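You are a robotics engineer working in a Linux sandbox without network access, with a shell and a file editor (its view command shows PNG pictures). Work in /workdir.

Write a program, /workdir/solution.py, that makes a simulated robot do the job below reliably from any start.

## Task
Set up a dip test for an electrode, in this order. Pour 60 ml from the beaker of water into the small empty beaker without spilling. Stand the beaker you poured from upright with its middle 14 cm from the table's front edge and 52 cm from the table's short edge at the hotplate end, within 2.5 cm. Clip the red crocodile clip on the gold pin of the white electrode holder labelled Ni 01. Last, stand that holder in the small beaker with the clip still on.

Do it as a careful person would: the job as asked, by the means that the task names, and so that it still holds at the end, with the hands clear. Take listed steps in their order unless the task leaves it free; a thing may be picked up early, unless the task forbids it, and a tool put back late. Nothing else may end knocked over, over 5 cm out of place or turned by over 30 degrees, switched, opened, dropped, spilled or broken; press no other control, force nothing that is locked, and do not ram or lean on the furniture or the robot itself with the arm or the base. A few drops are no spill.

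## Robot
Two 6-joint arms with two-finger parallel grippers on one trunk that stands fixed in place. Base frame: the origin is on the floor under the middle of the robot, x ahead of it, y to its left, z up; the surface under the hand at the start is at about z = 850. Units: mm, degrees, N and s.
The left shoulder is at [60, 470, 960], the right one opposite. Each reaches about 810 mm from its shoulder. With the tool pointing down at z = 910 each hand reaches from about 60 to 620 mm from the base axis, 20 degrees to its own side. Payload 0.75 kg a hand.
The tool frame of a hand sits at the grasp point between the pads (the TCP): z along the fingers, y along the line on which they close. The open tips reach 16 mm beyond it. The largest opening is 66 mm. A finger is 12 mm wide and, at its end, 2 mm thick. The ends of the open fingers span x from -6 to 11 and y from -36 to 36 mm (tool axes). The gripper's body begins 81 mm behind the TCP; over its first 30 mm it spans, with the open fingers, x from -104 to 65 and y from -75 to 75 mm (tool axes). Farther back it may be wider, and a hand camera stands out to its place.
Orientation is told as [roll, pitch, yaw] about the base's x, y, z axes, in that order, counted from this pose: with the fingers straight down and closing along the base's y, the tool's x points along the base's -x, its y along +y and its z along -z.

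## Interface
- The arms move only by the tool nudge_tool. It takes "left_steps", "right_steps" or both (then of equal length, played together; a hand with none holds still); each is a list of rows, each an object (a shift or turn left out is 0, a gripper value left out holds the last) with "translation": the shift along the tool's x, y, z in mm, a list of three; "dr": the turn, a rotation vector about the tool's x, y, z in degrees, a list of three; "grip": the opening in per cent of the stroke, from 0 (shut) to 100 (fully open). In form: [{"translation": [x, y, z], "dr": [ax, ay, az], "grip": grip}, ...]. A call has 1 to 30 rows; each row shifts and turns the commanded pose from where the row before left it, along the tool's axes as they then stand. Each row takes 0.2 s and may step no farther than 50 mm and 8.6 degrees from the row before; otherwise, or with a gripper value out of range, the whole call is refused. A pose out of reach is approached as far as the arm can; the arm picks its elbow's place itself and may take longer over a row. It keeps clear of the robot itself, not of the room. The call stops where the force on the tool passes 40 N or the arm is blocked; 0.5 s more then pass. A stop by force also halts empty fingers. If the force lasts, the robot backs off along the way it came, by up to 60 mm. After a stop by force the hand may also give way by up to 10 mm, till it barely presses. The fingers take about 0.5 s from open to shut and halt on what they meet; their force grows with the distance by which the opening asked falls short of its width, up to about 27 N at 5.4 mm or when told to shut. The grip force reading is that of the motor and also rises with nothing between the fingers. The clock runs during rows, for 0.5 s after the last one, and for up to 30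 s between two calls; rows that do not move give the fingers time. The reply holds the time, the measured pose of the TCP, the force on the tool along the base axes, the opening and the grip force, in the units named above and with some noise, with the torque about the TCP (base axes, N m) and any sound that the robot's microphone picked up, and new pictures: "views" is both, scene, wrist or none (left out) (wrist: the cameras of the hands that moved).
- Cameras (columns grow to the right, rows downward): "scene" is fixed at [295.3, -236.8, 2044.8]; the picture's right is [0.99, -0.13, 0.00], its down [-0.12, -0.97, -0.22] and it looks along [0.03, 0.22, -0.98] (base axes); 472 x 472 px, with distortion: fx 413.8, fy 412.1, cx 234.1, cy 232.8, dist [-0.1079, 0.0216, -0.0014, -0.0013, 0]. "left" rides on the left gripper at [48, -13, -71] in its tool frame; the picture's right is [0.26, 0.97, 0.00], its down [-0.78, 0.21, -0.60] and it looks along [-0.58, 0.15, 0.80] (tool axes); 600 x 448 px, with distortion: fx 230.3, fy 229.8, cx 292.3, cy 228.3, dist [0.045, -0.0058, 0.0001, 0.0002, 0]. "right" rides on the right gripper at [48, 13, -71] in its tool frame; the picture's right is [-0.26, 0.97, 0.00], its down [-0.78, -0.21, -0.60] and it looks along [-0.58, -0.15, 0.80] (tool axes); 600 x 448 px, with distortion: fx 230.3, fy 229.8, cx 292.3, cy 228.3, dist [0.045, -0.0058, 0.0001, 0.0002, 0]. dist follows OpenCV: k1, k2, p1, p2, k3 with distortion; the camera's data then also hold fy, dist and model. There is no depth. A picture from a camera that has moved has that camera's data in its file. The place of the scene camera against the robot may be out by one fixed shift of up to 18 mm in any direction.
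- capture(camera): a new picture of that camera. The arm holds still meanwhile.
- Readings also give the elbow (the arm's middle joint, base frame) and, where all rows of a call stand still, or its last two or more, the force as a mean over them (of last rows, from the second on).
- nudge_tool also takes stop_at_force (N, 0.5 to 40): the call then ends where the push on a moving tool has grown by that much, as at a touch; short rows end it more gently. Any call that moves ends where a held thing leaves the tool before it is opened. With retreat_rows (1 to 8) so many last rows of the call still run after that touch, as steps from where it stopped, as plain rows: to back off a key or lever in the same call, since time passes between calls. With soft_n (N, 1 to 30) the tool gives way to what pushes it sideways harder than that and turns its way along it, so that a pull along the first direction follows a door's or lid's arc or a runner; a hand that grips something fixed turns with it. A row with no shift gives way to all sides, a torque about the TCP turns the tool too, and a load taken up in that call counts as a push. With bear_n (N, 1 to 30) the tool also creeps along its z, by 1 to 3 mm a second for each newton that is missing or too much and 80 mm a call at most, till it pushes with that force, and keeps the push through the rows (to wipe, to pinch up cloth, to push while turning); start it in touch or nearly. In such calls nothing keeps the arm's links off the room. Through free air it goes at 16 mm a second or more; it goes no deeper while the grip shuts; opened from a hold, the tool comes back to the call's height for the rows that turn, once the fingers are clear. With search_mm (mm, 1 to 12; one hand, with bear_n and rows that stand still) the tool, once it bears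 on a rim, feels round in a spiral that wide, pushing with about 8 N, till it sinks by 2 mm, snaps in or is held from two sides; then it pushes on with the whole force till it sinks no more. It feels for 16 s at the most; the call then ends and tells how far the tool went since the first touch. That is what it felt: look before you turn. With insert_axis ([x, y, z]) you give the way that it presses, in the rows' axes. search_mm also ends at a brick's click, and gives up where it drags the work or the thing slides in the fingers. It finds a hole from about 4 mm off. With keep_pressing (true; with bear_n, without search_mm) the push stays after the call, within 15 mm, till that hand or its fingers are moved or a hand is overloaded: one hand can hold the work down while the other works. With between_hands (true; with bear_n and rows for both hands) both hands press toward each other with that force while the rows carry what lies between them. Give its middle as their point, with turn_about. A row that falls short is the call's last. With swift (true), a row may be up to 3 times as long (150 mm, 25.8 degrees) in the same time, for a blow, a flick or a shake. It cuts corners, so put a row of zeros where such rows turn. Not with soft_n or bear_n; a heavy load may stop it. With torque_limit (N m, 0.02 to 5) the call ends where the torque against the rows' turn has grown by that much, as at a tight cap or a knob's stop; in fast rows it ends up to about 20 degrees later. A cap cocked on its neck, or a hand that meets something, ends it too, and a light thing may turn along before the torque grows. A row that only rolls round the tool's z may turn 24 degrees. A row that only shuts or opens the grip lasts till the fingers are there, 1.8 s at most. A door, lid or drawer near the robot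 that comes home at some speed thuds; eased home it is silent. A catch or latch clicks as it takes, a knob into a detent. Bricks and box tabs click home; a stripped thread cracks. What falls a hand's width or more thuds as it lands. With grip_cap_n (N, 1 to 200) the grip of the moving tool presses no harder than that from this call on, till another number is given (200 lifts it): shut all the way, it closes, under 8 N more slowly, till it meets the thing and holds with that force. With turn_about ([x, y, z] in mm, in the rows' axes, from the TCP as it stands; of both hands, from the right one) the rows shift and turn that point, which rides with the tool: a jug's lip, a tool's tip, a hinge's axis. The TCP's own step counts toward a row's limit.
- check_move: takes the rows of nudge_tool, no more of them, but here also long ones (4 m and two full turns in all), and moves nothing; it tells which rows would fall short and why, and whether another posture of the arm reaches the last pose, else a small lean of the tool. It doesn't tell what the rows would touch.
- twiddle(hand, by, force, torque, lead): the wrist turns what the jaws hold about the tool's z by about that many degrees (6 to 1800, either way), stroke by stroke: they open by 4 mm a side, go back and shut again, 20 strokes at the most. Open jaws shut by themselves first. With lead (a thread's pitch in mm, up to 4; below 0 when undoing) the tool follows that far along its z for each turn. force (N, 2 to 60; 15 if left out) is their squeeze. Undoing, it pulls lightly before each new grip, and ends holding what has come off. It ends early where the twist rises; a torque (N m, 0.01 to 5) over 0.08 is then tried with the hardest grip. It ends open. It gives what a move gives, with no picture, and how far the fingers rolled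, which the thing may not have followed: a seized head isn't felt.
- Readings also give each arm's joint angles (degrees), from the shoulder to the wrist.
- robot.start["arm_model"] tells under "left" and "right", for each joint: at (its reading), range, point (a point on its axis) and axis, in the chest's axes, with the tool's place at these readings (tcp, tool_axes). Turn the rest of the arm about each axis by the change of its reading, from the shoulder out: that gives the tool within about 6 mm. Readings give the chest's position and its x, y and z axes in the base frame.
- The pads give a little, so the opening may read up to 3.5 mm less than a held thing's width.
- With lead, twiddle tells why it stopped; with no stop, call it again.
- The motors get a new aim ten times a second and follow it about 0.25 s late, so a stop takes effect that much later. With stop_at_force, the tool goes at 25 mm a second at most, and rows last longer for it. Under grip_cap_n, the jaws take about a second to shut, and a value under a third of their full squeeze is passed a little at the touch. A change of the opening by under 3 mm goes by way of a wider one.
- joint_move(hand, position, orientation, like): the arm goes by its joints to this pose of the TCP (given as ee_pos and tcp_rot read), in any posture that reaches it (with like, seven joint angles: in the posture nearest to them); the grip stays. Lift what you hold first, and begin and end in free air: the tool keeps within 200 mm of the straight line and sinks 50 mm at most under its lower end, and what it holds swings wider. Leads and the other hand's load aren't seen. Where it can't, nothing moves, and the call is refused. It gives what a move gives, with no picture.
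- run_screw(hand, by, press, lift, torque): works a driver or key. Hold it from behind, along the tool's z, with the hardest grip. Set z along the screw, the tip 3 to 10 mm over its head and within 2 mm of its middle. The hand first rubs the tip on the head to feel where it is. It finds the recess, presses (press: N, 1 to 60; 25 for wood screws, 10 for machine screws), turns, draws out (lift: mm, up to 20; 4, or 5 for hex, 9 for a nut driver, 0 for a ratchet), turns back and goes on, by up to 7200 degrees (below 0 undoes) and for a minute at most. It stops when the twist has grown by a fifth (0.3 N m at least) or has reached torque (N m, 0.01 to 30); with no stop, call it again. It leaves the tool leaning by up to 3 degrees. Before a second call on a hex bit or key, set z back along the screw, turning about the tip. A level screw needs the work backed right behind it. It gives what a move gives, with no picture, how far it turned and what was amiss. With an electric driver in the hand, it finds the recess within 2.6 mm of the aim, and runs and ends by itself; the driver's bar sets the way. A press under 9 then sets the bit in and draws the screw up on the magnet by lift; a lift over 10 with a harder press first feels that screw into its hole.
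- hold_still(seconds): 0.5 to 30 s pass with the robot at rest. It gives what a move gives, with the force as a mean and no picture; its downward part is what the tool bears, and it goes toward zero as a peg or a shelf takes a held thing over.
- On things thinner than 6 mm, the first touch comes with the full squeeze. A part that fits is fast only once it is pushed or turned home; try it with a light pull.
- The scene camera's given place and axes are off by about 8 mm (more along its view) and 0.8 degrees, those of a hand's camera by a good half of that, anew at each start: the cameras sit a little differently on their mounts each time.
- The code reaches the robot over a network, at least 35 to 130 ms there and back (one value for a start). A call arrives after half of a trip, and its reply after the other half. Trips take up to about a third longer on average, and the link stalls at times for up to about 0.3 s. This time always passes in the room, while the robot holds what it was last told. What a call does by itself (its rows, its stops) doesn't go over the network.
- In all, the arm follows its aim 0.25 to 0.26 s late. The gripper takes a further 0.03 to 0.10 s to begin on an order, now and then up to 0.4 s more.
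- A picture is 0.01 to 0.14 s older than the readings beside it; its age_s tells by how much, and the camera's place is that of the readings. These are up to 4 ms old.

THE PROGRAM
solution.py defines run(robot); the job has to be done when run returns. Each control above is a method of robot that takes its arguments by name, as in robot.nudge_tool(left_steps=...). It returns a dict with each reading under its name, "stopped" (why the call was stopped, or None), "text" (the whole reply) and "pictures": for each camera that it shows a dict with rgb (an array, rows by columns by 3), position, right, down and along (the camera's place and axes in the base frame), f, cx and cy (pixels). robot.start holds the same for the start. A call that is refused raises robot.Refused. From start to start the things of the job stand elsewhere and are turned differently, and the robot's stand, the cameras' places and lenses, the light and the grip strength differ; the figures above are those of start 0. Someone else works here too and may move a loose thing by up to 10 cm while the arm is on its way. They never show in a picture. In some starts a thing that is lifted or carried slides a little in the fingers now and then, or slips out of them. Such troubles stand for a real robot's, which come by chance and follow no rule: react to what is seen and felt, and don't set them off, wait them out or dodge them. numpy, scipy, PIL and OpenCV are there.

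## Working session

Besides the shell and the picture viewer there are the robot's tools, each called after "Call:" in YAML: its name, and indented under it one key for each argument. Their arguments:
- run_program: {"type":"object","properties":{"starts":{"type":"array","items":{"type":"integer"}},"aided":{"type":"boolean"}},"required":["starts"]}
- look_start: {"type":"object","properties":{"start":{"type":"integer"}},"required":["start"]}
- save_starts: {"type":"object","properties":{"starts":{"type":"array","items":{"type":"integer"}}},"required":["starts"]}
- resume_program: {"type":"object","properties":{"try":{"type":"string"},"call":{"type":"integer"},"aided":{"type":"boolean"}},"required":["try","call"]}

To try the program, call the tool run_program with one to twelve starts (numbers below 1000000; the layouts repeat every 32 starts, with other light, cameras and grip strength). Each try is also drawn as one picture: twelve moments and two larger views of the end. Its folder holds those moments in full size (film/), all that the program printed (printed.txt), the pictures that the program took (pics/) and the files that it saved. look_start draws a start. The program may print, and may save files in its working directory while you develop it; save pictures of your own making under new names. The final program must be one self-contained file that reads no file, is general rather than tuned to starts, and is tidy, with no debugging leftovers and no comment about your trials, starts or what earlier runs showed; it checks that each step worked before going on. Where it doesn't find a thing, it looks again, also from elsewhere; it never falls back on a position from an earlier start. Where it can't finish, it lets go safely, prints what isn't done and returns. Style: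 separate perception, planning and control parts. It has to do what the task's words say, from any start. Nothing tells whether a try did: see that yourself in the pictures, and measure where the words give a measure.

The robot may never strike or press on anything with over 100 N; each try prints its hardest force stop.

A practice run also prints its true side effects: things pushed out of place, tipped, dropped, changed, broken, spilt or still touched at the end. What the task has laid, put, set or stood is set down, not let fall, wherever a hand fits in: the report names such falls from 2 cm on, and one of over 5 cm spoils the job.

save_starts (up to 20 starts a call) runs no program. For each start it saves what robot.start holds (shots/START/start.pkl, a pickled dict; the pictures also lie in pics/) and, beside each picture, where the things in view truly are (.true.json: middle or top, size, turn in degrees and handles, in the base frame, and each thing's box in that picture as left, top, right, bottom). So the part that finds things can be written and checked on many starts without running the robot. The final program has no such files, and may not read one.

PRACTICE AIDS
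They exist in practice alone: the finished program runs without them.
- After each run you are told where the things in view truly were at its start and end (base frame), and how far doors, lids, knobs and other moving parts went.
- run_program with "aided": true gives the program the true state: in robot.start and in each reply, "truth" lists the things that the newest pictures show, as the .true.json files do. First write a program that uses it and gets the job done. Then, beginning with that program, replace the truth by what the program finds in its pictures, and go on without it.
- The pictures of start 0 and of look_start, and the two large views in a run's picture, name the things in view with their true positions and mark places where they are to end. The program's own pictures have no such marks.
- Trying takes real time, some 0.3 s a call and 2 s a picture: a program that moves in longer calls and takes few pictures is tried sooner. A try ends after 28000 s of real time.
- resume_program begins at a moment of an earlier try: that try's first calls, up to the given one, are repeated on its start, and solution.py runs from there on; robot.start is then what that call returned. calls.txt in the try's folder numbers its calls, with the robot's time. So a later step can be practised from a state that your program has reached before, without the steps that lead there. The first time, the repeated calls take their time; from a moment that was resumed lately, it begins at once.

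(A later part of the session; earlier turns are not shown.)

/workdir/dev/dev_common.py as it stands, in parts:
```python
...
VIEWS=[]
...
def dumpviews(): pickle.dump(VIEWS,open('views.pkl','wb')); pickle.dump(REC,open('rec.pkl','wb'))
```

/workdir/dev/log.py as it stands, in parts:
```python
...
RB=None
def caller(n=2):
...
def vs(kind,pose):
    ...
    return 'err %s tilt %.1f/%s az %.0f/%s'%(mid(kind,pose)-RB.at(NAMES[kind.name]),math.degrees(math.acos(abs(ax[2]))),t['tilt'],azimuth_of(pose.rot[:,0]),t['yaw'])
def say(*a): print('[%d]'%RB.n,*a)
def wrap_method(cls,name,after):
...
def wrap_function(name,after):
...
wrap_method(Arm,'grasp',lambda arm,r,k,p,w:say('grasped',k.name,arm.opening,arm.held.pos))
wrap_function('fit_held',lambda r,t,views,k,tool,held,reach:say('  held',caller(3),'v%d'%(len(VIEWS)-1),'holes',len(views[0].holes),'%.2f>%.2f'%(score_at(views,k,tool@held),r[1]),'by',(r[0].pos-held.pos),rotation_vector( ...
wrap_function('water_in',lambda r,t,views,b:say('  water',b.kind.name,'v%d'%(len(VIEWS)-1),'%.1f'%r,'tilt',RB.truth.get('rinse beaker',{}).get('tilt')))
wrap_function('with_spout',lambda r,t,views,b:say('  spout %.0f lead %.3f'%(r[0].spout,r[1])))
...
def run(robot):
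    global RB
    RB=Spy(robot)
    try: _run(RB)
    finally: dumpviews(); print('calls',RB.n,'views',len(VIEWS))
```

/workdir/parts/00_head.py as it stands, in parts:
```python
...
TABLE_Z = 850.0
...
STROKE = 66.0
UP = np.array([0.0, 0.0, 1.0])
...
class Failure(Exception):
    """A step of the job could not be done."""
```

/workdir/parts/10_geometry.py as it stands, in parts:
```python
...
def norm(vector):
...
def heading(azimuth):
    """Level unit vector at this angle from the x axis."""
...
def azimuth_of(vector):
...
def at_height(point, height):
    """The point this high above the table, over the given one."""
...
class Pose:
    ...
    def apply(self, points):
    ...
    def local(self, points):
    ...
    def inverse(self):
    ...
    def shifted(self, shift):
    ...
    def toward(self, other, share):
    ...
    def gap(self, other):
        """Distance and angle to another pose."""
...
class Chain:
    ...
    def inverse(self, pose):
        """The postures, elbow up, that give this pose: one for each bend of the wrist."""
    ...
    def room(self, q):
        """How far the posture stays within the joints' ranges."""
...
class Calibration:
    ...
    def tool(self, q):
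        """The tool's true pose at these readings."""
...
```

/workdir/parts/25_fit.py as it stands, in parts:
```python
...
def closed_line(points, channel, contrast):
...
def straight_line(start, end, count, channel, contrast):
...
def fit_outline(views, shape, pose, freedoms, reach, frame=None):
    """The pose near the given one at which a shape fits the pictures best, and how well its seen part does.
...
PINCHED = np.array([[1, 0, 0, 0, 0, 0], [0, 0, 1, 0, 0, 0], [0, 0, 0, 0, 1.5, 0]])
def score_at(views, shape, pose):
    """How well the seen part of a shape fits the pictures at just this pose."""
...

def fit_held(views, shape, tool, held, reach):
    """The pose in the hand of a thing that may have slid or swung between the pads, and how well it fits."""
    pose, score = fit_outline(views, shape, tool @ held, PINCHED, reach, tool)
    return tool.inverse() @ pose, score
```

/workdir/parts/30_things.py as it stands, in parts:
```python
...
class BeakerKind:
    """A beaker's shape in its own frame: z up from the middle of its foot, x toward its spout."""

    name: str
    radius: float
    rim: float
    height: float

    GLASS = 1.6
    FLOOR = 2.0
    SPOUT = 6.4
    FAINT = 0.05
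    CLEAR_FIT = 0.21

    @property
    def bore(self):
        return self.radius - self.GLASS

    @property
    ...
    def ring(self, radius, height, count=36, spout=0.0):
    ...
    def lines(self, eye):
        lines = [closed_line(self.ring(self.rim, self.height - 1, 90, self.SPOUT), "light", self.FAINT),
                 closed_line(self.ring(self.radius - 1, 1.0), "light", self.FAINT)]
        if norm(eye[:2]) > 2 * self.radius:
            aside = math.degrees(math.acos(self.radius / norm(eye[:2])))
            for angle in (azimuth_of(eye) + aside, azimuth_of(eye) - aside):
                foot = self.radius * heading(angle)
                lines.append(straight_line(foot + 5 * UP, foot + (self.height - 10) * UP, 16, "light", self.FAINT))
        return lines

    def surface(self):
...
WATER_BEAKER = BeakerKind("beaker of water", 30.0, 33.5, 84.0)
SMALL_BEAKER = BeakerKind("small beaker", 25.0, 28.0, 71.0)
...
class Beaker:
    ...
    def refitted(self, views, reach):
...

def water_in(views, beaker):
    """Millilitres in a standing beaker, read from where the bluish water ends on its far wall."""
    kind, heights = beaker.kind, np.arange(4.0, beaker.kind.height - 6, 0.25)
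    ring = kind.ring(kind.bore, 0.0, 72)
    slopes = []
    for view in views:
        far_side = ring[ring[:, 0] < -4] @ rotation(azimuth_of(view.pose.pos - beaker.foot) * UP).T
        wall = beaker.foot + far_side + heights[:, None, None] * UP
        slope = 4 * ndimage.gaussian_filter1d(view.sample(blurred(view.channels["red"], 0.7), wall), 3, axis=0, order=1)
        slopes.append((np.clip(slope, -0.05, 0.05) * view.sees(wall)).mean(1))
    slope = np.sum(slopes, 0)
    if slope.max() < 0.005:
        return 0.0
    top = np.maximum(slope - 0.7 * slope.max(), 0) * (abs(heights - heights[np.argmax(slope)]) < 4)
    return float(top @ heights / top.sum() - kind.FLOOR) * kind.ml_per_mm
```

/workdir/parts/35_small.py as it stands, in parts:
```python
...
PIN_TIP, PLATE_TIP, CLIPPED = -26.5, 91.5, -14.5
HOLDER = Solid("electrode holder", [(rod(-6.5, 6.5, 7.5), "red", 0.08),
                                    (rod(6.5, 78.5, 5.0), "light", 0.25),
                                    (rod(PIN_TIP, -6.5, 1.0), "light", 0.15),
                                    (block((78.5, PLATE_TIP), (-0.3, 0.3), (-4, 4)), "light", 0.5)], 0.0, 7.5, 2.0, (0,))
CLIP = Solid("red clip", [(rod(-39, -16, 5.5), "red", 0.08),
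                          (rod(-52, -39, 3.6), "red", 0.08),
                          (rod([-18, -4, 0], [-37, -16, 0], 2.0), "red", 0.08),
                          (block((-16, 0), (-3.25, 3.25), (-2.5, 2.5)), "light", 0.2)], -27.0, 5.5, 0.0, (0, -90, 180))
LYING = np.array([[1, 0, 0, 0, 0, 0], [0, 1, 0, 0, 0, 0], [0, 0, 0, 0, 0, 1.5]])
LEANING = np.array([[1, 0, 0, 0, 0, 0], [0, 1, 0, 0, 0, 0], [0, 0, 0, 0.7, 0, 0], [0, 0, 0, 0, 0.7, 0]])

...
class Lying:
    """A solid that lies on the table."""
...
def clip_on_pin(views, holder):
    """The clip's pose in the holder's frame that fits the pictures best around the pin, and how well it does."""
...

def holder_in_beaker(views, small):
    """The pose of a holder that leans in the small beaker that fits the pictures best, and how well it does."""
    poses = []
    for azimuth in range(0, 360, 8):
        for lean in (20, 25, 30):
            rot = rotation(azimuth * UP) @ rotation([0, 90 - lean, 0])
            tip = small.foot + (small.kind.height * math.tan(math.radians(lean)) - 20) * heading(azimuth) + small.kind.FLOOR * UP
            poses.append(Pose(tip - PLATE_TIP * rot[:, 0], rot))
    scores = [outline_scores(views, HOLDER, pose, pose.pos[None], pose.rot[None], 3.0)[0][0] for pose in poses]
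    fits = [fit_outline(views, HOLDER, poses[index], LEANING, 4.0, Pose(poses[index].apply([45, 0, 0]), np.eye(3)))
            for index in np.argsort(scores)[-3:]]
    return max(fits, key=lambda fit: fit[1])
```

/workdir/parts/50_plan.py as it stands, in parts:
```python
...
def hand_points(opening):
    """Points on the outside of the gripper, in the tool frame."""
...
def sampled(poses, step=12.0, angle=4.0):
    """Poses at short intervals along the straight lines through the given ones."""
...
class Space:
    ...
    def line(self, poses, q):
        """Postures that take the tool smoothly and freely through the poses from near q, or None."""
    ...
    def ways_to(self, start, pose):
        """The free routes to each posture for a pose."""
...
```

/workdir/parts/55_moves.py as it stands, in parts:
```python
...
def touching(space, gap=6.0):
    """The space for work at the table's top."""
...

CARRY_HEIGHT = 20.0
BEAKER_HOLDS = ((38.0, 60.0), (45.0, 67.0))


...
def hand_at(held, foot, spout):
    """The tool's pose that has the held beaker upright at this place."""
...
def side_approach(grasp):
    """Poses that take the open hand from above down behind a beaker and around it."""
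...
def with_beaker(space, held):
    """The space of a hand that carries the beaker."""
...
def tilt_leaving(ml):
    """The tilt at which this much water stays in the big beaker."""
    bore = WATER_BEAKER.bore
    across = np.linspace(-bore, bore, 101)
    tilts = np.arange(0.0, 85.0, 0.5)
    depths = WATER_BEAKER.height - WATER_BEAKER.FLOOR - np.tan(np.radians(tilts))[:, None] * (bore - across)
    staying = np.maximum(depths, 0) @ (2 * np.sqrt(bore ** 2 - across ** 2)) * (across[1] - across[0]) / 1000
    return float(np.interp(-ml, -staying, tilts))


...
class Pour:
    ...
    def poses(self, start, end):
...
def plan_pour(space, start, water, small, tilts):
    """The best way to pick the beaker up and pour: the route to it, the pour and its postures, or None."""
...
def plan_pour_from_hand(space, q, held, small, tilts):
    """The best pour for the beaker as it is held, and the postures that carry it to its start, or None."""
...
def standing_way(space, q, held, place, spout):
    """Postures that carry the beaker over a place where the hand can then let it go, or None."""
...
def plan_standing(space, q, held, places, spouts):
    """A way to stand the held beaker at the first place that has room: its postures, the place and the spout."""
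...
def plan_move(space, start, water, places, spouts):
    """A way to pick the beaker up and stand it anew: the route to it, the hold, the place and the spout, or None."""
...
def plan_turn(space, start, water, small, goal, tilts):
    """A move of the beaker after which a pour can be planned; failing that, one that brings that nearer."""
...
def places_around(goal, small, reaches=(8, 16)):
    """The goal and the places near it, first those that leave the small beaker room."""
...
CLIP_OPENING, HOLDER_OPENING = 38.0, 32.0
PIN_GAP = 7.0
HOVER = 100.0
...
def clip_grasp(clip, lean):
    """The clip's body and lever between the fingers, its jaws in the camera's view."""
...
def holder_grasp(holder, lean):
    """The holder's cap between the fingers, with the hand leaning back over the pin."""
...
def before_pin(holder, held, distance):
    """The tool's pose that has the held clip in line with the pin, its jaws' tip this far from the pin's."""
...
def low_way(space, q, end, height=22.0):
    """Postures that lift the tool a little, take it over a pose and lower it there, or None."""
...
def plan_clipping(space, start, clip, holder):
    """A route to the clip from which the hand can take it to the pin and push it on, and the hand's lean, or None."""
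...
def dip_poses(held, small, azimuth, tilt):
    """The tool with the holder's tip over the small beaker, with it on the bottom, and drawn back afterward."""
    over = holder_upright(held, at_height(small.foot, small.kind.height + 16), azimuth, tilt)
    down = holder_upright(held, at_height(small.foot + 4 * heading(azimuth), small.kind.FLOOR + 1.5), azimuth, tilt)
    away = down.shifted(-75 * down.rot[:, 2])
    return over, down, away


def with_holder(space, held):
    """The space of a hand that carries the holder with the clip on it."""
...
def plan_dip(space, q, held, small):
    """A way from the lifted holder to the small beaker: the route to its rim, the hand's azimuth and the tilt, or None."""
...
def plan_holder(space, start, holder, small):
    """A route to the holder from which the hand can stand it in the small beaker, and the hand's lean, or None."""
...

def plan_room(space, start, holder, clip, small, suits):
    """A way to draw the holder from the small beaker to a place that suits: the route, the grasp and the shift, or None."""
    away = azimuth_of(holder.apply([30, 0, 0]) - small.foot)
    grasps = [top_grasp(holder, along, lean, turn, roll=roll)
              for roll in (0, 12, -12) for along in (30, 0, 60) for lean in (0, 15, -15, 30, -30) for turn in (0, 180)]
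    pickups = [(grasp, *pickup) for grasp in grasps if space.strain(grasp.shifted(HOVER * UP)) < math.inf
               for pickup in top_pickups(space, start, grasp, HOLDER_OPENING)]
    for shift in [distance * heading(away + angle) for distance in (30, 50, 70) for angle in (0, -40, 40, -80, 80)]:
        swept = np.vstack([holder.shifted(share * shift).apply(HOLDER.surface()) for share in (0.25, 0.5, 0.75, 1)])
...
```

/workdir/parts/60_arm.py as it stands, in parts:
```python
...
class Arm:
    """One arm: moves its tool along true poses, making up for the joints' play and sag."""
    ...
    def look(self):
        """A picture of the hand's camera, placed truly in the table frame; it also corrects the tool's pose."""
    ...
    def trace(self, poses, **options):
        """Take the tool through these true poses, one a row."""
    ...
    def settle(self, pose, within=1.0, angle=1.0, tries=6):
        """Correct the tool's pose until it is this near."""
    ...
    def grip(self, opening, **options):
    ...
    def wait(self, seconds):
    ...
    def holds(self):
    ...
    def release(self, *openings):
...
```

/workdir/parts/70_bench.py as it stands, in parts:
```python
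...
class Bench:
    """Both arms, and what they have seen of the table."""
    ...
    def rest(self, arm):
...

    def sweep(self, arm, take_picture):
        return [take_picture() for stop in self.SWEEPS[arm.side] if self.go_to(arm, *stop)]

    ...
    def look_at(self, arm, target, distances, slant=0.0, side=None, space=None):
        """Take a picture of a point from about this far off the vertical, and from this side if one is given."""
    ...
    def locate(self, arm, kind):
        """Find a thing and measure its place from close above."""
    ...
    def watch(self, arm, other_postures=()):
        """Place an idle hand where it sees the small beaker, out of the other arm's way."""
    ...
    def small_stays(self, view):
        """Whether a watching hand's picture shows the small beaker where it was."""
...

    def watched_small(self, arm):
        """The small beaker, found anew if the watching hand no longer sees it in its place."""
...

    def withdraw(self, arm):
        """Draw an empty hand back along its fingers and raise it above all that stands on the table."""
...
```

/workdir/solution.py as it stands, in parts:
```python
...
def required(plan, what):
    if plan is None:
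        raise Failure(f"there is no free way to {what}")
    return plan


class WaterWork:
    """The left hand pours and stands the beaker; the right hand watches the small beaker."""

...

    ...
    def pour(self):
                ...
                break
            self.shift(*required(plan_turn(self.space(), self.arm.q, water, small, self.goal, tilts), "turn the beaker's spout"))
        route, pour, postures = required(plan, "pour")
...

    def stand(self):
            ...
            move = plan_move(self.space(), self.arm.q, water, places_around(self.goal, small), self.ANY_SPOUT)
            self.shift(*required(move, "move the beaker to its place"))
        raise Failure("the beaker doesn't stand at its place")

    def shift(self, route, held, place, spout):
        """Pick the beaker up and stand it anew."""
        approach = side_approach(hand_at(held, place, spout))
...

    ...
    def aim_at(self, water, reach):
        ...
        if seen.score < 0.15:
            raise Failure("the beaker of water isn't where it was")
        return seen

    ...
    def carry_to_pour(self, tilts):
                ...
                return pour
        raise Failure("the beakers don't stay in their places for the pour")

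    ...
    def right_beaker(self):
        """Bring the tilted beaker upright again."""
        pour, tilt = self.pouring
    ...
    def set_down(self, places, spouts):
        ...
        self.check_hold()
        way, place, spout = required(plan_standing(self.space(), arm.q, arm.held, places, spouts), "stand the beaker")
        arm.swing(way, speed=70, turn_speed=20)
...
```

```bash
cd /workdir && python - <<'E'
def sub(p,a,b):
    s=open(p).read(); assert s.count(a)==1,(p,a,s.count(a)); open(p,'w').write(s.replace(a,b))
p='parts/30_things.py'
sub(p,'''    GLASS = 1.6
    FLOOR = 2.0
''','''    GLASS = 1.0
    FLOOR = 4.7
''')
sub(p,'''        lines = [closed_line(self.ring(self.rim, self.height - 1, 90, self.SPOUT), "light", self.FAINT),
                 closed_line(self.ring(self.radius - 1, 1.0), "light", self.FAINT)]
        if norm(eye[:2]) > 2 * self.radius:
            aside = math.degrees(math.acos(self.radius / norm(eye[:2])))
            for angle in (azimuth_of(eye) + aside, azimuth_of(eye) - aside):
                foot = self.radius * heading(angle)
                lines.append(straight_line(foot + 5 * UP, foot + (self.height - 10) * UP, 16, "light", self.FAINT))
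        return lines
''','''        rim = closed_line(self.ring(self.rim, self.height - 1, 90, self.SPOUT), "light", self.FAINT)
        foot = closed_line(self.ring(self.radius - 0.6, 2.0, 48), "light", self.FAINT)
        if norm(eye[:2]) < 2 * self.radius:
            return [rim, foot]
        near = foot.points[:, :2] @ eye[:2] > 0
        aside = math.degrees(math.acos(self.radius / norm(eye[:2])))
        sides = [self.radius * heading(azimuth_of(eye) + angle) for angle in (aside, -aside)]
        return [rim, replace(foot, points=foot.points[near], along=foot.along[near]),
                *[straight_line(side + 5 * UP, side + (self.height - 10) * UP, 16, "light", self.FAINT) for side in sides]]
''')
sub(p,'''    ring = kind.ring(kind.bore, 0.0, 72)
''','''    ring = kind.ring(kind.bore - 0.6, 0.0, 72)
''')
sub(p,'np.arange(4.0, beaker.kind.height - 6, 0.25)','np.arange(7.0, beaker.kind.height - 6, 0.25)')
sub(p,'''def water_in(''','''def beaker_in_hand(view, tool, held):
    """The big beaker's pose in the hand: the known one, unless the picture clearly shows that it has slid."""
    along_axis = np.array([[0, 0, 1, 0, 0, 0]])
    slid = tool.inverse() @ fit_outline([view], WATER_BEAKER, tool @ held, along_axis, 48.0)[0]
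    fitted, score = max((fit_held([view], WATER_BEAKER, tool, start, PINCHED, 6.0) for start in (held, slid)), key=lambda fit: fit[1])
    ends = np.array([0 * UP, WATER_BEAKER.lip])
    clear = score > max(0.18, score_at([view], WATER_BEAKER, tool @ held) + 0.06)
    return fitted if clear and np.linalg.norm(fitted.apply(ends) - held.apply(ends), axis=1).mean() > 3.5 else held


def water_in(''')
p='parts/25_fit.py'
sub(p,'''def fit_held(views, shape, tool, held, reach):
    """The pose in the hand of a thing that may have slid or swung between the pads, and how well it fits."""
    pose, score = fit_outline(views, shape, tool @ held, PINCHED, reach, tool)''','''def fit_held(views, shape, tool, held, freedoms, reach):
    """The pose in the hand, near the given one, at which a thing fits the pictures best, and how well it does."""
    pose, score = fit_outline(views, shape, tool @ held, freedoms, reach, tool)''')
p='parts/55_moves.py'
sub(p,'''    depths = WATER_BEAKER.height - WATER_BEAKER.FLOOR - np.tan''','''    depths = OUTFLOW_HEIGHT - WATER_BEAKER.FLOOR - np.tan''')
sub(p,'''CARRY_HEIGHT = 20.0
''','''CARRY_HEIGHT = 20.0
OUTFLOW_HEIGHT = 81.0
''')
sub(p,'small.kind.FLOOR + 1.5), azimuth','4.0), azimuth')
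sub(p,'''def plan_room(''','''def plan_laying(space, q, held, grasp):
    """A way to lay the held holder down near where it was grasped: the route to above that place and the tool there, or None."""
    carrying = with_holder(space, held)
    for shift in [distance * heading(angle) for distance in (0, 40, 80) for angle in (-90, -135, 180, 0)]:
        down = grasp.shifted(shift)
        for route in carrying.ways_to(q, down.shifted(HOVER * UP)):
            if touching(carrying).line([down.shifted(HOVER * UP), down], route[-1]):
                return route, down
    return None


def plan_room(''')
E
cat > parts/75_water.py <<'E'


# ---- the work with the water

def required(plan, what):
    if plan is None:
        raise Failure(f"there is no free way to {what}")
    return plan


class WaterWork:
    """The left hand pours and stands the beaker; the right hand watches the small beaker."""

    DOSE = 60.0
    FIRST_SHARE = 0.75
    FROM_FRONT, FROM_SIDE = 140.0, 520.0
    ANY_SPOUT = range(-180, 180, 15)

    def __init__(self, bench):
        self.bench, self.arm, self.watcher = bench, bench.left, bench.right
        self.poured = 0.0
        self.pouring = self.first_hold = None

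    @property
    def goal(self):
        return at_height((self.bench.front + self.FROM_FRONT, self.bench.side - self.FROM_SIDE), 0)

    def space(self):
        return self.bench.space(self.arm)

    def locate_beakers(self):
        self.bench.rest(self.watcher)
        small = self.bench.locate(self.arm, SMALL_BEAKER)
        return self.bench.locate(self.arm, WATER_BEAKER), small

    def pour(self):
        for _ in range(4):
            water, small = self.locate_beakers()
            if self.poured:
                self.poured = small.ml
            if self.poured > self.DOSE - 5:
                return
            tilts = tilt_leaving(water.ml), tilt_leaving(water.ml - self.DOSE + self.poured)
            plan = plan_pour(self.space(), self.arm.q, water, small, tilts)
            if plan:
                break
            self.shift(*required(plan_turn(self.space(), self.arm.q, water, small, self.goal, tilts), "turn the beaker's spout"))
        route, pour, postures = required(plan, "pour")
        self.pick_up(route, pour.held, postures)
        self.tip(self.carry_to_pour(tilts), water.ml)

    def stand(self):
        if self.arm.holds():
            self.set_down(places_around(self.goal, self.bench.watched_small(self.watcher)), self.ANY_SPOUT)
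        for _ in range(3):
            if norm(self.bench.locate(self.arm, WATER_BEAKER).foot - self.goal) < 19:
                return
            water, small = self.locate_beakers()
            move = plan_move(self.space(), self.arm.q, water, places_around(self.goal, small), self.ANY_SPOUT)
            self.shift(*required(move, "move the beaker to its place"))
        raise Failure("the beaker doesn't stand at its place")

    def shift(self, route, held, place, spout):
        """Pick the beaker up and stand it anew."""
        self.pick_up(route, held, self.approach_postures(hand_at(held, place, spout)))
        self.set_down([place], spout + np.array([0, -10, 10, -20, 20]))

    def approach_postures(self, grasp):
        return [q for pose in sampled(side_approach(grasp), 30.0) for q in self.arm.calibration.postures(pose)]

    def pick_up(self, route, held, later_postures):
        arm, water = self.arm, self.bench.things[WATER_BEAKER]
        grasp = water.pose @ held.inverse()
        arm.swing(route)
        self.bench.check_small(self.bench.watch(self.watcher, self.approach_postures(grasp) + later_postures))
        self.offset_of(water)
        _, behind, _ = side_approach(grasp)
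        arm.move(behind, speed=70)
        near = behind.toward(grasp, 0.4).shifted(self.offset_of(water))
        arm.move(near, speed=25)
        offset = self.offset_of(water)
        arm.settle(behind.toward(grasp, 0.4).shifted(offset), 0.8)
        arm.move(grasp.shifted(offset), speed=25)
        arm.grasp(WATER_BEAKER, water.pose.shifted(offset), (55.0, 64.0))
        self.first_hold = arm.held = arm.held.shifted(-arm.held.pos * [0, 1, 0])
        lifted = arm.pose.shifted(CARRY_HEIGHT * UP)
        arm.move(lifted, speed=25)
        arm.settle(lifted, 2.0)

    def offset_of(self, water):
        """How far to the side of its known place the approaching hand sees the beaker."""
        seen = water.refitted([self.arm.look()], 7.0)
        if seen.score < 0.13 or norm(seen.foot - water.foot) > 9:
            raise Failure("the beaker of water isn't where it was")
        across = self.arm.pose.rot[:, 1] * [1, 1, 0]
        return (seen.foot - water.foot) @ across * across

    def measure_hold(self):
        view = self.arm.look()
        self.arm.held = beaker_in_hand(view, self.arm.pose, self.arm.held)

    def check_hold(self):
        """Follow a small slide of the beaker in the fingers; after a large one it has to be taken anew."""
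        self.measure_hold()
        slide, swing = self.arm.held.gap(self.first_hold)
        if not self.arm.holds() or slide > 14 or swing > 10:
            raise Failure("the beaker has slipped in the fingers")

    def carry_to_pour(self, tilts):
        """Bring the beaker to the start of a pour beside the small one."""
        self.check_hold()
        small = self.bench.watched_small(self.watcher)
        for _ in range(4):
            pour, way = required(plan_pour_from_hand(self.space(), self.arm.q, self.arm.held, small, tilts), "pour")
            self.arm.swing(way, speed=70, turn_speed=20)
            self.check_hold()
            small = self.bench.watched_small(self.watcher)
            if small is pour.small and self.arm.held is pour.held:
                return pour
        raise Failure("the beakers don't stay in their places for the pour")

    def tilt_to(self, tilt, rate):
        pour, start = self.pouring
        self.pouring = pour, tilt
        rows = 1 + int(abs(tilt - start) / (rate * Arm.ROW_TIME))
        self.arm.trace([pour.pose(angle) for angle in np.linspace(start, tilt, rows + 1)[1:]])

    def follow_hold(self):
        """Keep the lip in its place over the small beaker if the tilted beaker has slid."""
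        pour, tilt = self.pouring
        self.check_hold()
        if self.arm.held is not pour.held:
            self.pouring = replace(pour, held=self.arm.held, outside=with_beaker(self.space(), self.arm.held).hand), tilt

    def tip(self, pour, staying):
        """Pour most of the dose, read the level in the small beaker and pour the rest."""
        self.pouring = pour, 0.0
        self.tilt_to(pour.first_flow - 7, 10.0)
        self.follow_hold()
        self.arm.settle(self.pouring[0].pose(self.pouring[1]), 1.5, 0.7)
        self.bench.check_small(self.watcher.look())
        for aim in (self.FIRST_SHARE * self.DOSE, self.DOSE, self.DOSE):
            if self.poured > aim - 4:
                continue
            staying, self.poured = staying - (aim - self.poured), aim
            self.tilt_to(tilt_leaving(staying), 8.0)
            self.arm.wait(3.0)
            view = self.watcher.look()
            self.bench.check_small(view)
            self.poured = water_in([view], pour.small)
            if abs(self.poured - aim) > 20:
                self.poured = aim
                raise Failure("the level in the small beaker can't be read from there")
            self.follow_hold()
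        self.right_beaker()

    def right_beaker(self):
        """Bring the tilted beaker upright again."""
        pour, tilt = self.pouring
        self.pouring = None
        self.arm.move(*[pose.shifted(5 * UP) for pose in pour.poses(tilt, 0)[1:]], speed=70, turn_speed=25)

    def set_down(self, places, spouts):
        self.check_hold()
        way, place, spout = required(plan_standing(self.space(), self.arm.q, self.arm.held, places, spouts), "stand the beaker")
        self.arm.swing(way, speed=70, turn_speed=20)
        self.check_hold()
        self.lower(place, spout)
        self.let_go()

    def lower(self, place, spout):
        arm = self.arm
        down = hand_at(arm.held, place, spout)
        if arm.pose.pos[2] > down.pos[2] + 6:
            arm.move(down.shifted(6 * UP), speed=25, turn_speed=10)
            arm.settle(down.shifted(6 * UP), 1.2, 0.7)
        arm.move(down.shifted(-1.0 * UP), speed=10, turn_speed=10)

    def let_go(self):
        """Open the fingers and back off below the beaker's flared rim."""
        arm = self.arm
        beaker = arm.pose @ arm.held
        self.bench.things[WATER_BEAKER] = Beaker(WATER_BEAKER, at_height(beaker.pos, 0), azimuth_of(beaker.rot[:, 0]))
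        arm.release(STROKE)
        low = replace(arm.pose, pos=at_height(arm.pose.pos, min(arm.pose.pos[2] - TABLE_Z + 1, 50)))
        arm.move(low, side_approach(low)[1], speed=25)
        self.bench.withdraw(arm)

    def put_down(self):
        """After a failure, stand the beaker where it is, or as near as there is room."""
        arm = self.arm
        if self.pouring:
            self.right_beaker()
        if arm.holds():
            self.measure_hold()
            small = self.bench.watched_small(self.watcher)
            beaker = arm.pose @ arm.held
            place, spout = at_height(beaker.pos, 0), azimuth_of(beaker.rot[:, 0])
            plan = plan_standing(self.space(), arm.q, arm.held, places_around(place, small, (20, 45)), self.ANY_SPOUT)
            if plan and not standing_way(self.space(), arm.q, arm.held, place, spout):
                way, place, spout = plan
                arm.swing(way, speed=70, turn_speed=20)
            self.lower(place, spout)
        if arm.load:
            self.let_go()
E
cat > parts/77_electrode.py <<'E'


# ---- the work with the electrode

class ElectrodeWork:
    """The right hand clips the lead on and stands the holder; the left hand watches the small beaker."""

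    CLIP_WIDTHS, HOLDER_WIDTHS = (15.0, 27.0), (6.0, 17.0)

    def __init__(self, bench):
        self.bench, self.arm, self.watcher = bench, bench.right, bench.left
        self.grasped_at = None
        self.dipped = False

    def space(self):
        return self.bench.space(self.arm, CLIP_OPENING)

    def locate_holder(self):
        """The lying holder's pose, and whether the clip is on its pin."""
        self.arm.grip(STROKE)
        holder = self.bench.locate(self.arm, HOLDER).pose
        view = self.bench.look_at(self.arm, holder.apply([PIN_TIP - 10, 0, 0]), (145, 180, 220))
        return holder, is_clipped([view], holder)

    def clip_on(self):
        arm, bench = self.arm, self.bench
        bench.rest(arm)
        bench.watch(self.watcher)
        for _ in range(3):
            holder, clipped = self.locate_holder()
            if clipped:
                return
            clip = bench.locate(arm, CLIP)
            small, space = bench.watched_small(self.watcher), self.space()

            def plan_at(place):
                return plan_holder(space, arm.q, place, small) and plan_clipping(space, arm.q, clip.pose, place)

            plan = plan_at(holder)
            if plan:
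                break
            self.draw_holder(*required(plan_room(space, arm.q, holder, clip.pose, small, plan_at), "make room for the clip"))
        route, lean = required(plan, "take the clip to the pin")
        self.pick_up(CLIP, route, lambda pose: clip_grasp(pose, lean), CLIP_OPENING, self.CLIP_WIDTHS)
        self.push_on()
        self.let_go(CLIP_OPENING)
        if not self.locate_holder()[1]:
            raise Failure("the clip isn't on the pin")

    def pick_up(self, kind, route, grasp_of, opening, widths):
        """Come down on a lying thing, aiming anew on the way, and shut the fingers on it."""
        arm, thing = self.arm, self.bench.things[kind]
        arm.grip(opening)
        arm.swing(route)
        self.bench.check_small(self.watcher.look())
        for height, reach in ((45.0, 5.0), (14.0, 3.0)):
            thing = self.seen_again(thing, reach)
            arm.move(grasp_of(thing.pose).shifted(height * UP), speed=50)
        thing = self.seen_again(thing, 2.0)
        self.grasped_at = grasp_of(thing.pose)
        arm.settle(self.grasped_at.shifted(14 * UP), 0.7)
        arm.move(self.grasped_at, speed=20)
        arm.settle(self.grasped_at, 0.8, tries=3)
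        arm.grasp(kind, thing.pose, widths)

    def seen_again(self, thing, reach, view=None):
        thing = thing.refitted([view or self.arm.look()], reach)
        if thing.score < 0.2:
            raise Failure(f"the {thing.kind.name} isn't where it was")
        self.bench.things[thing.kind] = thing
        return thing

    def draw_holder(self, route, grasp, shift):
        """Draw the lying holder along the table."""
        hold = self.bench.things[HOLDER].pose.inverse() @ grasp
        self.pick_up(HOLDER, route, lambda pose: pose @ hold, HOLDER_OPENING, self.HOLDER_WIDTHS)
        self.arm.move(self.grasped_at.shifted(3 * UP), self.grasped_at.shifted(shift + 3 * UP), self.grasped_at.shifted(shift), speed=25)
        self.let_go(HOLDER_OPENING)

    def let_go(self, opening):
        self.bench.things[self.arm.load] = Lying(self.arm.load, self.arm.pose @ self.arm.held)
        self.arm.release(opening)
        self.bench.withdraw(self.arm)

    def aim_clip(self, reach):
        """Measure the clip in the hand and the holder on the table in one picture. Returns the holder's pose."""
        arm = self.arm
        view = arm.look()
        arm.held, score = fit_held([view], CLIP, arm.pose, arm.held, LYING, reach)
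        if score < 0.2 or not arm.holds():
            raise Failure("the clip has slipped in the fingers")
        return self.seen_again(self.bench.things[HOLDER], reach, view).pose

    def push_on(self):
        """Take the clip to the pin, push it on and try it with a light pull."""
        arm = self.arm
        low = replace(touching(self.space()), hand=hand_points(CLIP_OPENING - 8))
        ready = before_pin(self.bench.things[HOLDER].pose, arm.held, PIN_GAP + 4)
        arm.swing(required(low_way(low, arm.q, ready.shifted(8 * UP), 14.0), "take the clip to the pin"), speed=60, turn_speed=25)
        for _ in range(2):
            for reach in (5.0, 2.5, 2.0):
                holder = self.aim_clip(reach)
                arm.move(before_pin(holder, arm.held, PIN_GAP), speed=25, turn_speed=15)
                arm.settle(before_pin(holder, arm.held, PIN_GAP), 0.5, 0.7, tries=8)
            arm.heard = ""
            for depth in (6.0, 13.0, 16.0):
                if "snap" not in arm.heard:
                    arm.move(before_pin(holder, arm.held, -depth), speed=8)
            pushed = self.seen_again(self.bench.things[HOLDER], 14.0).pose
            arm.move(arm.pose.shifted(-9 * holder.rot[:, 0]), speed=8)
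            pulled = self.seen_again(self.bench.things[HOLDER], 10.0).pose
            if pushed.local(pulled.pos)[0] < -4.5:
                return
            arm.move(before_pin(pulled, arm.held, PIN_GAP), speed=15)
        raise Failure("the clip doesn't take on the pin")

    def dip(self):
        arm, bench = self.arm, self.bench
        if self.dipped and self.holder_stands():
            return
        self.clip_on()
        for _ in range(3):
            holder, small, space = bench.things[HOLDER].pose, bench.watched_small(self.watcher), self.space()

            def plan_at(place):
                return plan_holder(space, arm.q, place, small)

            plan = plan_at(holder)
            if plan:
                break
            self.draw_holder(*required(plan_room(space, arm.q, holder, None, small, plan_at), "make room for the holder"))
            self.locate_holder()
        route, lean = required(plan, "take the holder to the small beaker")
        self.pick_up(HOLDER, route, lambda pose: holder_grasp(pose, lean), HOLDER_OPENING, self.HOLDER_WIDTHS)
        arm.move(arm.pose.shifted(HOVER * UP), speed=50)
        self.stand_in(*self.carry_to_beaker())
        if not self.holder_stands():
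            raise Failure("the holder doesn't stand in the small beaker with the clip on")

    def check_hold(self, views):
        """Measure how the holder now sits in the hand."""
        arm = self.arm
        held, score = fit_held(views, HOLDER, arm.pose, arm.held, HELD_BY_CAP, 8.0)
        if score < 0.18 or not arm.holds():
            raise Failure("the holder has slipped in the fingers")
        arm.held = held

    def carry_to_beaker(self):
        """Bring the holder upright over the small beaker. Returns that beaker, the hand's azimuth and the tilt."""
        self.check_hold([self.arm.look()])
        for _ in range(3):
            small = self.bench.watched_small(self.watcher)
            route, azimuth, tilt = required(plan_dip(self.space(), self.arm.q, self.arm.held, small), "stand the holder")
            self.arm.swing(route, speed=90, turn_speed=25)
            watched = self.watcher.look()
            if self.bench.small_stays(watched):
                self.check_hold([self.arm.look(), watched])
                return small, azimuth, tilt
        raise Failure("the small beaker doesn't stay in its place")

    def stand_in(self, small, azimuth, tilt):
        arm = self.arm
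        over, down, away = dip_poses(arm.held, small, azimuth, tilt)
        arm.move(over, speed=30, turn_speed=15)
        arm.move(down.shifted(10 * UP), speed=30)
        arm.settle(down.shifted(10 * UP))
        arm.move(down, speed=10)
        arm.release(22.0, HOLDER_OPENING)
        self.dipped, self.bench.floor = True, 140.0
        arm.move(away, speed=30)
        self.bench.withdraw(arm)

    def holder_stands(self):
        """Whether both hands see the holder standing in the small beaker with the clip on its pin."""
        bench = self.bench
        self.arm.grip(STROKE)
        views = [bench.watch(self.watcher), bench.look_at(self.arm, bench.things[SMALL_BEAKER].top, (220, 260, 300), 45.0, -90.0)]
        holder, score = holder_in_beaker(views, bench.things[SMALL_BEAKER])
        return score > 0.15 and is_clipped(views, holder)

    def put_down(self):
        """After a failure, lay down what the hand holds."""
        arm = self.arm
        if arm.holds():
            if arm.pose.pos[2] > TABLE_Z + 50:
                self.bench.watched_small(self.watcher)
                route, down = required(plan_laying(self.space(), arm.q, arm.held, self.grasped_at), "lay the holder down")
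                arm.swing(route, speed=90, turn_speed=25)
            else:
                down = replace(arm.pose, pos=at_height(arm.pose.pos, self.grasped_at.pos[2] - TABLE_Z + 0.5))
            arm.move(down, speed=25)
        if arm.load:
            self.let_go(CLIP_OPENING)
E
cat > parts/80_run.py <<'E'


# ---- the job

TRIES = 5


def clear_hands(bench, works):
    """Set down whatever the hands hold and raise them."""
    for work in works:
        for _ in range(2):
            try:
                work.put_down()
                bench.withdraw(work.arm)
                break
            except Failure as failure:
                print(f"While letting go: {failure}.")


def attempt(name, step, bench, works):
    """Do a step, beginning it anew with empty hands after each failure. Returns whether it was done."""
    for _ in range(TRIES):
        try:
            step()
            return True
        except Failure as failure:
            print(f"Could not {name}: {failure}.")
            clear_hands(bench, works)
    return False


def run(robot):
    bench = Bench(robot)
    works = water, electrode = WaterWork(bench), ElectrodeWork(bench)
    steps = [("survey the table", bench.survey),
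             ("pour 60 ml into the small beaker", water.pour),
             ("stand the beaker at its place", water.stand),
             ("clip the red clip on the holder's pin", electrode.clip_on),
             ("stand the holder in the small beaker", electrode.dip),
             ("see that the beaker is still at its place", water.stand),
             ("take the hands back", bench.rest_both)]
    for index, (name, step) in enumerate(steps):
        if not attempt(name, step, bench, works):
            print("Not done: " + "; ".join(name for name, _ in steps[index:]) + ".")
            return
    print("The dip test is set up.")
E
python - <<'E'
def sub(p,a,b):
    s=open(p).read(); assert s.count(a)==1,(p,a,s.count(a)); open(p,'w').write(s.replace(a,b))
p='/workdir/parts/70_bench.py'
sub(p,'''    def watched_small(self, arm):''','''    def check_small(self, view):
        if not self.small_stays(view):
            raise Failure("the small beaker isn't where it was")

    def watched_small(self, arm):''')
sub(p,'''    def sweep(self''','''    def rest_both(self):
        self.rest(self.right)
        self.rest(self.left)

    def sweep(self''')
p='/workdir/parts/35_small.py'
sub(p,'''LEANING =''','''HELD_BY_CAP = np.array([[1, 0, 0, 0, 0, 0], [0, 0, 1, 0, 0, 0], [0, 0, 0, 0, 1.0, 0], [0, 0, 0, 0.5, 0, 0.5]])
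LEANING =''')
sub(p,'''def holder_in_beaker(''','''def is_clipped(views, holder):
    return clip_on_pin(views, holder)[1] > 0.2


def holder_in_beaker(''')
p='/workdir/dev/log.py'
s=open(p).read()
s=s.replace("lambda r,t,views,k,tool,held,reach:say(","lambda r,t,views,k,tool,held,fr,reach:k is not WATER_BEAKER and say(")
s=s.replace("wrap_function('water_in'","""wrap_function('beaker_in_hand',lambda r,t,v,tool,held:say('  hold',caller(3),'v%d'%(len(VIEWS)-1),'holes',len(v.holes),'%.2f'%score_at([v],WATER_BEAKER,tool@held),vs(WATER_BEAKER,tool@held),'' if r is held else 'SLID %.2f %s'%(score_at([v],WATER_BEAKER,tool@r),vs(WATER_BEAKER,tool@r))))
wrap_function('clip_on_pin',lambda r,t,views,h:say('  clip on pin %.1fs'%t,'%.2f'%r[1],r[0].pos))
wrap_function('holder_in_beaker',lambda r,t,views,s:say('  in beaker %.1fs'%t,'%.2f'%r[1],vs(HOLDER,r[0])))
wrap_function('water_in'""")
s=s.replace("    finally: dumpviews(); print('calls',RB.n,'views',len(VIEWS))","    finally: dumpviews(); print('calls',RB.n,'views',len(VIEWS))")
s=s.replace("def say(*a): print('[%d]'%RB.n,*a)","LOG=open('log.txt','w')\ndef say(*a): _print('[%d]'%RB.n,*a,file=LOG,flush=True)\nimport builtins; _print=builtins.print\ndef print(*a): _print(*a); say('>>>',*a)")
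open(p,'w').write(s)
E
./build.sh
```

```text
2258 solution.py
```

Call:
run_program:
  starts: [0,2,9,24]
  aided: true

```text
start 0: the program ran to its end; ended at 455 s after 308 calls; force stops 0; side effects: holder is still touched; red lead is still touched; picture: runs/020_start0/film.png
truly, at the start (base frame, mm): rinse beaker middle [454.0, 157.0, 892.0], turned -161.0 degrees; small beaker middle [422.0, 42.0, 886.0], turned 31.0 degrees; optical table front edge top [325.0, 80.0, 850.0], turned -90.0 degrees; red crocodile clip middle [471.0, -171.0, 855.0], turned 0.0 degrees; electrode holder middle [391.0, -90.0, 856.0], turned -90.0 degrees
truly, at the end (base frame, mm): rinse beaker middle [332.0, 179.0, 892.0], turned -120.0 degrees; small beaker middle [422.0, 42.0, 886.0], turned 31.0 degrees; optical table front edge top [325.0, 80.0, 850.0], turned -90.0 degrees; red crocodile clip middle [410.0, -14.0, 1055.0], turned -141.0 degrees; electrode holder middle [416.0, 17.0, 988.0], turned -139.0 degrees; red lead middle [515.0, -232.0, 880.0]; paper strip middle [648.0, -18.0, 850.0], its own corners [[619.0, 254.0, 850.0], [618.0, -291.0, 850.0], [676.0, -291.0, 850.0], [677.0, 254.0, 850.0]], 100% lying open; paper strip middle [771.0, -30.0, 850.0], its own corners [[745.0, 242.0, 850.0], [744.0, -303.0, 850.0], [798.0, -303.0, 850.0], [799.0, 242.0, 850.0]], 100% lying open; stirring speed knob middle [711.0, 407.0, 922.0], turned to 0.0 degrees (shut 0.0, open 280.0); webcam middle [689.0, -348.0, 909.0], turned -90.0 degrees; heat knob middle [711.0, 453.0, 922.0], turned to 0.0 degrees (shut 0.0, open 280.0)
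truly, parts that move: heat knob turns from 0 (shut) to 280 (open) degrees: 0 at the start, 0 to 0 on the way, 0 at the end; stirring speed knob turns from 0 (shut) to 280 (open) degrees: 0 at the start, 0 to 0 on the way, 0 at the end; potentiostat power button slides from 0 (shut) to 2 (open) mm: -0 at the start, -0 to -0 on the way, -0 at the end; potentiostat run button slides from 0 (shut) to 2 (open) mm: -0 at the start, -0 to -0 on the way, -0 at the end
  !! 135 None snap ['heard: snap']
Could not stand the holder in the small beaker: the holder has slipped in the fingers.
While letting go: there is no free way to lay the holder down.
While letting go: there is no free way to lay the holder down.
  !! 184 None thud, thud ['heard: thud, thud']
Could not stand the holder in the small beaker: there is no free way to make room for the holder.
Could not stand the holder in the small beaker: the holder has slipped in the fingers.
While letting go: there is no free way to lay the holder down.
While letting go: there is no free way to lay the holder down.
  !! 254 None thud ['heard: thud']
Could not stand the holder in the small beaker: there is no free way to make room for the holder.
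Could not stand the holder in the small beaker: the holder has slipped in the fingers.
While letting go: there is no free way to lay the holder down.
While letting go: there is no free way to lay the holder down.
Not done: stand the holder in the small beaker; see that the beaker is still at its place; take the hands back.
calls 308 views 122

start 2: the program ran to its end; ended at 390 s after 264 calls; force stops 0; side effects: none; picture: runs/020_start2/film.png
truly, at the start (base frame, mm): rinse beaker middle [494.0, 243.0, 892.0], turned -51.0 degrees; small beaker middle [391.0, 64.0, 886.0], turned -81.0 degrees; optical table front edge top [375.0, 80.0, 850.0], turned -90.0 degrees; red crocodile clip middle [521.0, -171.0, 855.0], turned 0.0 degrees; electrode holder middle [441.0, -90.0, 856.0], turned -90.0 degrees
truly, at the end (base frame, mm): rinse beaker middle [378.0, 178.0, 892.0], turned -44.0 degrees; small beaker middle [391.0, 64.0, 886.0], turned -81.0 degrees; optical table front edge top [375.0, 80.0, 850.0], turned -90.0 degrees; red crocodile clip middle [392.0, 16.0, 971.0], turned -178.0 degrees; electrode holder middle [393.0, 53.0, 907.0], turned -156.0 degrees; notebook middle [380.0, -645.0, 856.0], turned -94.0 degrees; red lead middle [556.0, -252.0, 865.0]; medium stir bar middle [584.0, -585.0, 858.0], turned -96.0 degrees; long stir bar middle [600.0, -585.0, 858.0], turned -88.0 degrees; glass dish middle [600.0, -585.0, 856.0], turned -90.0 degrees; marker pen middle [545.0, -700.0, 859.0], turned -84.0 degrees
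truly, parts that move: heat knob turns from 0 (shut) to 280 (open) degrees: 0 at the start, 0 to 0 on the way, 0 at the end; stirring speed knob turns from 0 (shut) to 280 (open) degrees: 0 at the start, 0 to 0 on the way, 0 at the end
  !! 193 None snap ['heard: snap']
The dip test is set up.
calls 264 views 75

start 9: the program ran to its end; ended at 626 s after 396 calls; force stops 0; side effects: holder is still touched; holder was dropped, not set down; picture: runs/020_start9/film.png
truly, at the start (base frame, mm): rinse beaker middle [462.0, 191.0, 892.0], turned 17.0 degrees; small beaker middle [437.0, 84.0, 886.0], turned 169.0 degrees; optical table front edge top [375.0, 80.0, 850.0], turned -90.0 degrees; red crocodile clip middle [521.0, -171.0, 855.0], turned 0.0 degrees; electrode holder middle [441.0, -90.0, 856.0], turned -90.0 degrees
truly, at the end (base frame, mm): rinse beaker middle [380.0, 179.0, 892.0], turned 28.0 degrees; small beaker middle [437.0, 84.0, 886.0], turned 169.0 degrees; optical table front edge top [375.0, 80.0, 850.0], turned -90.0 degrees; red crocodile clip middle [424.0, 47.0, 1068.0], turned -129.0 degrees; electrode holder middle [431.0, 71.0, 998.0], turned -125.0 degrees; red lead middle [568.0, -204.0, 882.0]; paper strip middle [698.0, -18.0, 850.0], its own corners [[668.0, 254.0, 850.0], [669.0, -290.0, 850.0], [727.0, -290.0, 850.0], [726.0, 254.0, 850.0]], 100% lying open; stirring speed knob middle [761.0, 407.0, 922.0], turned to 0.0 degrees (shut 0.0, open 280.0); heat knob middle [761.0, 453.0, 922.0], turned to 0.0 degrees (shut 0.0, open 280.0); paper strip middle [821.0, -30.0, 850.0], its own corners [[795.0, 242.0, 850.0], [794.0, -302.0, 850.0], [848.0, -302.0, 850.0], [849.0, 242.0, 850.0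]], 100% lying open; purge tube connector middle [829.0, 430.0, 1019.0], turned -90.0 degrees
truly, parts that move: heat knob turns from 0 (shut) to 280 (open) degrees: 0 at the start, 0 to 0 on the way, 0 at the end; stirring speed knob turns from 0 (shut) to 280 (open) degrees: 0 at the start, 0 to 0 on the way, 0 at the end; potentiostat power button slides from 0 (shut) to 2 (open) mm: -0 at the start, -0 to -0 on the way, -0 at the end; potentiostat run button slides from 0 (shut) to 2 (open) mm: -0 at the start, -0 to -0 on the way, -0 at the end
  !! 150 None snap ['heard: snap']
Could not stand the holder in the small beaker: the left hand has no place from which to see [450.  72. 921.].
While letting go: the left hand has no place from which to see [450.  72. 921.].
While letting go: the left hand has no place from which to see [450.  72. 921.].
  !! 205 None thud, thud ['heard: thud, thud']
Could not stand the holder in the small beaker: the left hand has no place from which to see [450.  72. 921.].
While letting go: the left hand has no place from which to see [450.  72. 921.].
While letting go: the left hand has no place from which to see [450.  72. 921.].
  !! 266 None thud ['heard: thud']
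Could not stand the holder in the small beaker: the left hand has no place from which to see [450.  72. 921.].
While letting go: the left hand has no place from which to see [450.  72. 921.].
While letting go: the left hand has no place from which to see [450.  72. 921.].
  !! 324 None thud, thud ['heard: thud, thud']
Could not stand the holder in the small beaker: the left hand has no place from which to see [450.  72. 921.].
While letting go: the left hand has no place from which to see [450.  72. 921.].
While letting go: the left hand has no place from which to see [450.  72. 921.].
  !! 365 None thud, thud ['heard: thud, thud']
Could not stand the holder in the small beaker: the left hand has no place from which to see [450.  72. 921.].
While letting go: the left hand has no place from which to see [450.  72. 921.].
While letting go: the left hand has no place from which to see [450.  72. 921.].
Not done: stand the holder in the small beaker; see that the beaker is still at its place; take the hands back.
calls 396 views 154

start 24: the program ran to its end; ended at 640 s after 416 calls; force stops 0; side effects: holder is still touched; red lead is still touched; picture: runs/020_start24/film.png
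truly, at the start (base frame, mm): rinse beaker middle [490.0, 202.0, 892.0], turned 154.0 degrees; small beaker middle [382.0, 81.0, 886.0], turned -167.0 degrees; optical table front edge top [375.0, 80.0, 850.0], turned -90.0 degrees; red crocodile clip middle [521.0, -171.0, 855.0], turned 0.0 degrees; electrode holder middle [441.0, -90.0, 856.0], turned -90.0 degrees
truly, at the end (base frame, mm): rinse beaker middle [378.0, 179.0, 892.0], turned -104.0 degrees; small beaker middle [353.0, 18.0, 886.0], turned -167.0 degrees; optical table front edge top [375.0, 80.0, 850.0], turned -90.0 degrees; red crocodile clip middle [354.0, -31.0, 1063.0], turned -49.0 degrees; electrode holder middle [352.0, -4.0, 994.0], turned -23.0 degrees; red lead middle [536.0, -251.0, 882.0]; paper strip middle [698.0, -18.0, 850.0], its own corners [[669.0, 254.0, 850.0], [668.0, -291.0, 850.0], [726.0, -291.0, 850.0], [727.0, 254.0, 850.0]], 100% lying open
truly, parts that move: heat knob turns from 0 (shut) to 280 (open) degrees: 0 at the start, 0 to 0 on the way, 0 at the end; stirring speed knob turns from 0 (shut) to 280 (open) degrees: 0 at the start, 0 to 0 on the way, 0 at the end; potentiostat power button slides from 0 (shut) to 2 (open) mm: -0 at the start, -0 to -0 on the way, -0 at the end; potentiostat run button slides from 0 (shut) to 2 (open) mm: -0 at the start, -0 to -0 on the way, -0 at the end
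Could not pour 60 ml into the small beaker: the small beaker didn't stay in its place.
  !! 215 None snap ['heard: snap']
Could not stand the holder in the small beaker: the left hand has no place from which to see [341.   7. 921.].
While letting go: the left hand has no place from which to see [341.   7. 921.].
While letting go: the left hand has no place from which to see [341.   7. 921.].
  !! 269 None thud ['heard: thud']
Could not stand the holder in the small beaker: the electrode holder is nowhere to be seen.
Could not stand the holder in the small beaker: the left hand has no place from which to see [341.   7. 921.].
While letting go: the left hand has no place from which to see [341.   7. 921.].
While letting go: the left hand has no place from which to see [341.   7. 921.].
  !! 339 None thud, thud ['heard: thud, thud']
Could not stand the holder in the small beaker: the left hand has no place from which to see [341.   7. 921.].
While letting go: the left hand has no place from which to see [341.   7. 921.].
While letting go: the left hand has no place from which to see [341.   7. 921.].
  !! 380 None thud, thud ['heard: thud, thud']
Could not stand the holder in the small beaker: the left hand has no place from which to see [341.   7. 921.].
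While letting go: the left hand has no place from which to see [341.   7. 921.].
While letting go: the left hand has no place from which to see [341.   7. 921.].
Not done: stand the holder in the small beaker; see that the beaker is still at its place; take the hands back.
calls 416 views 153
```

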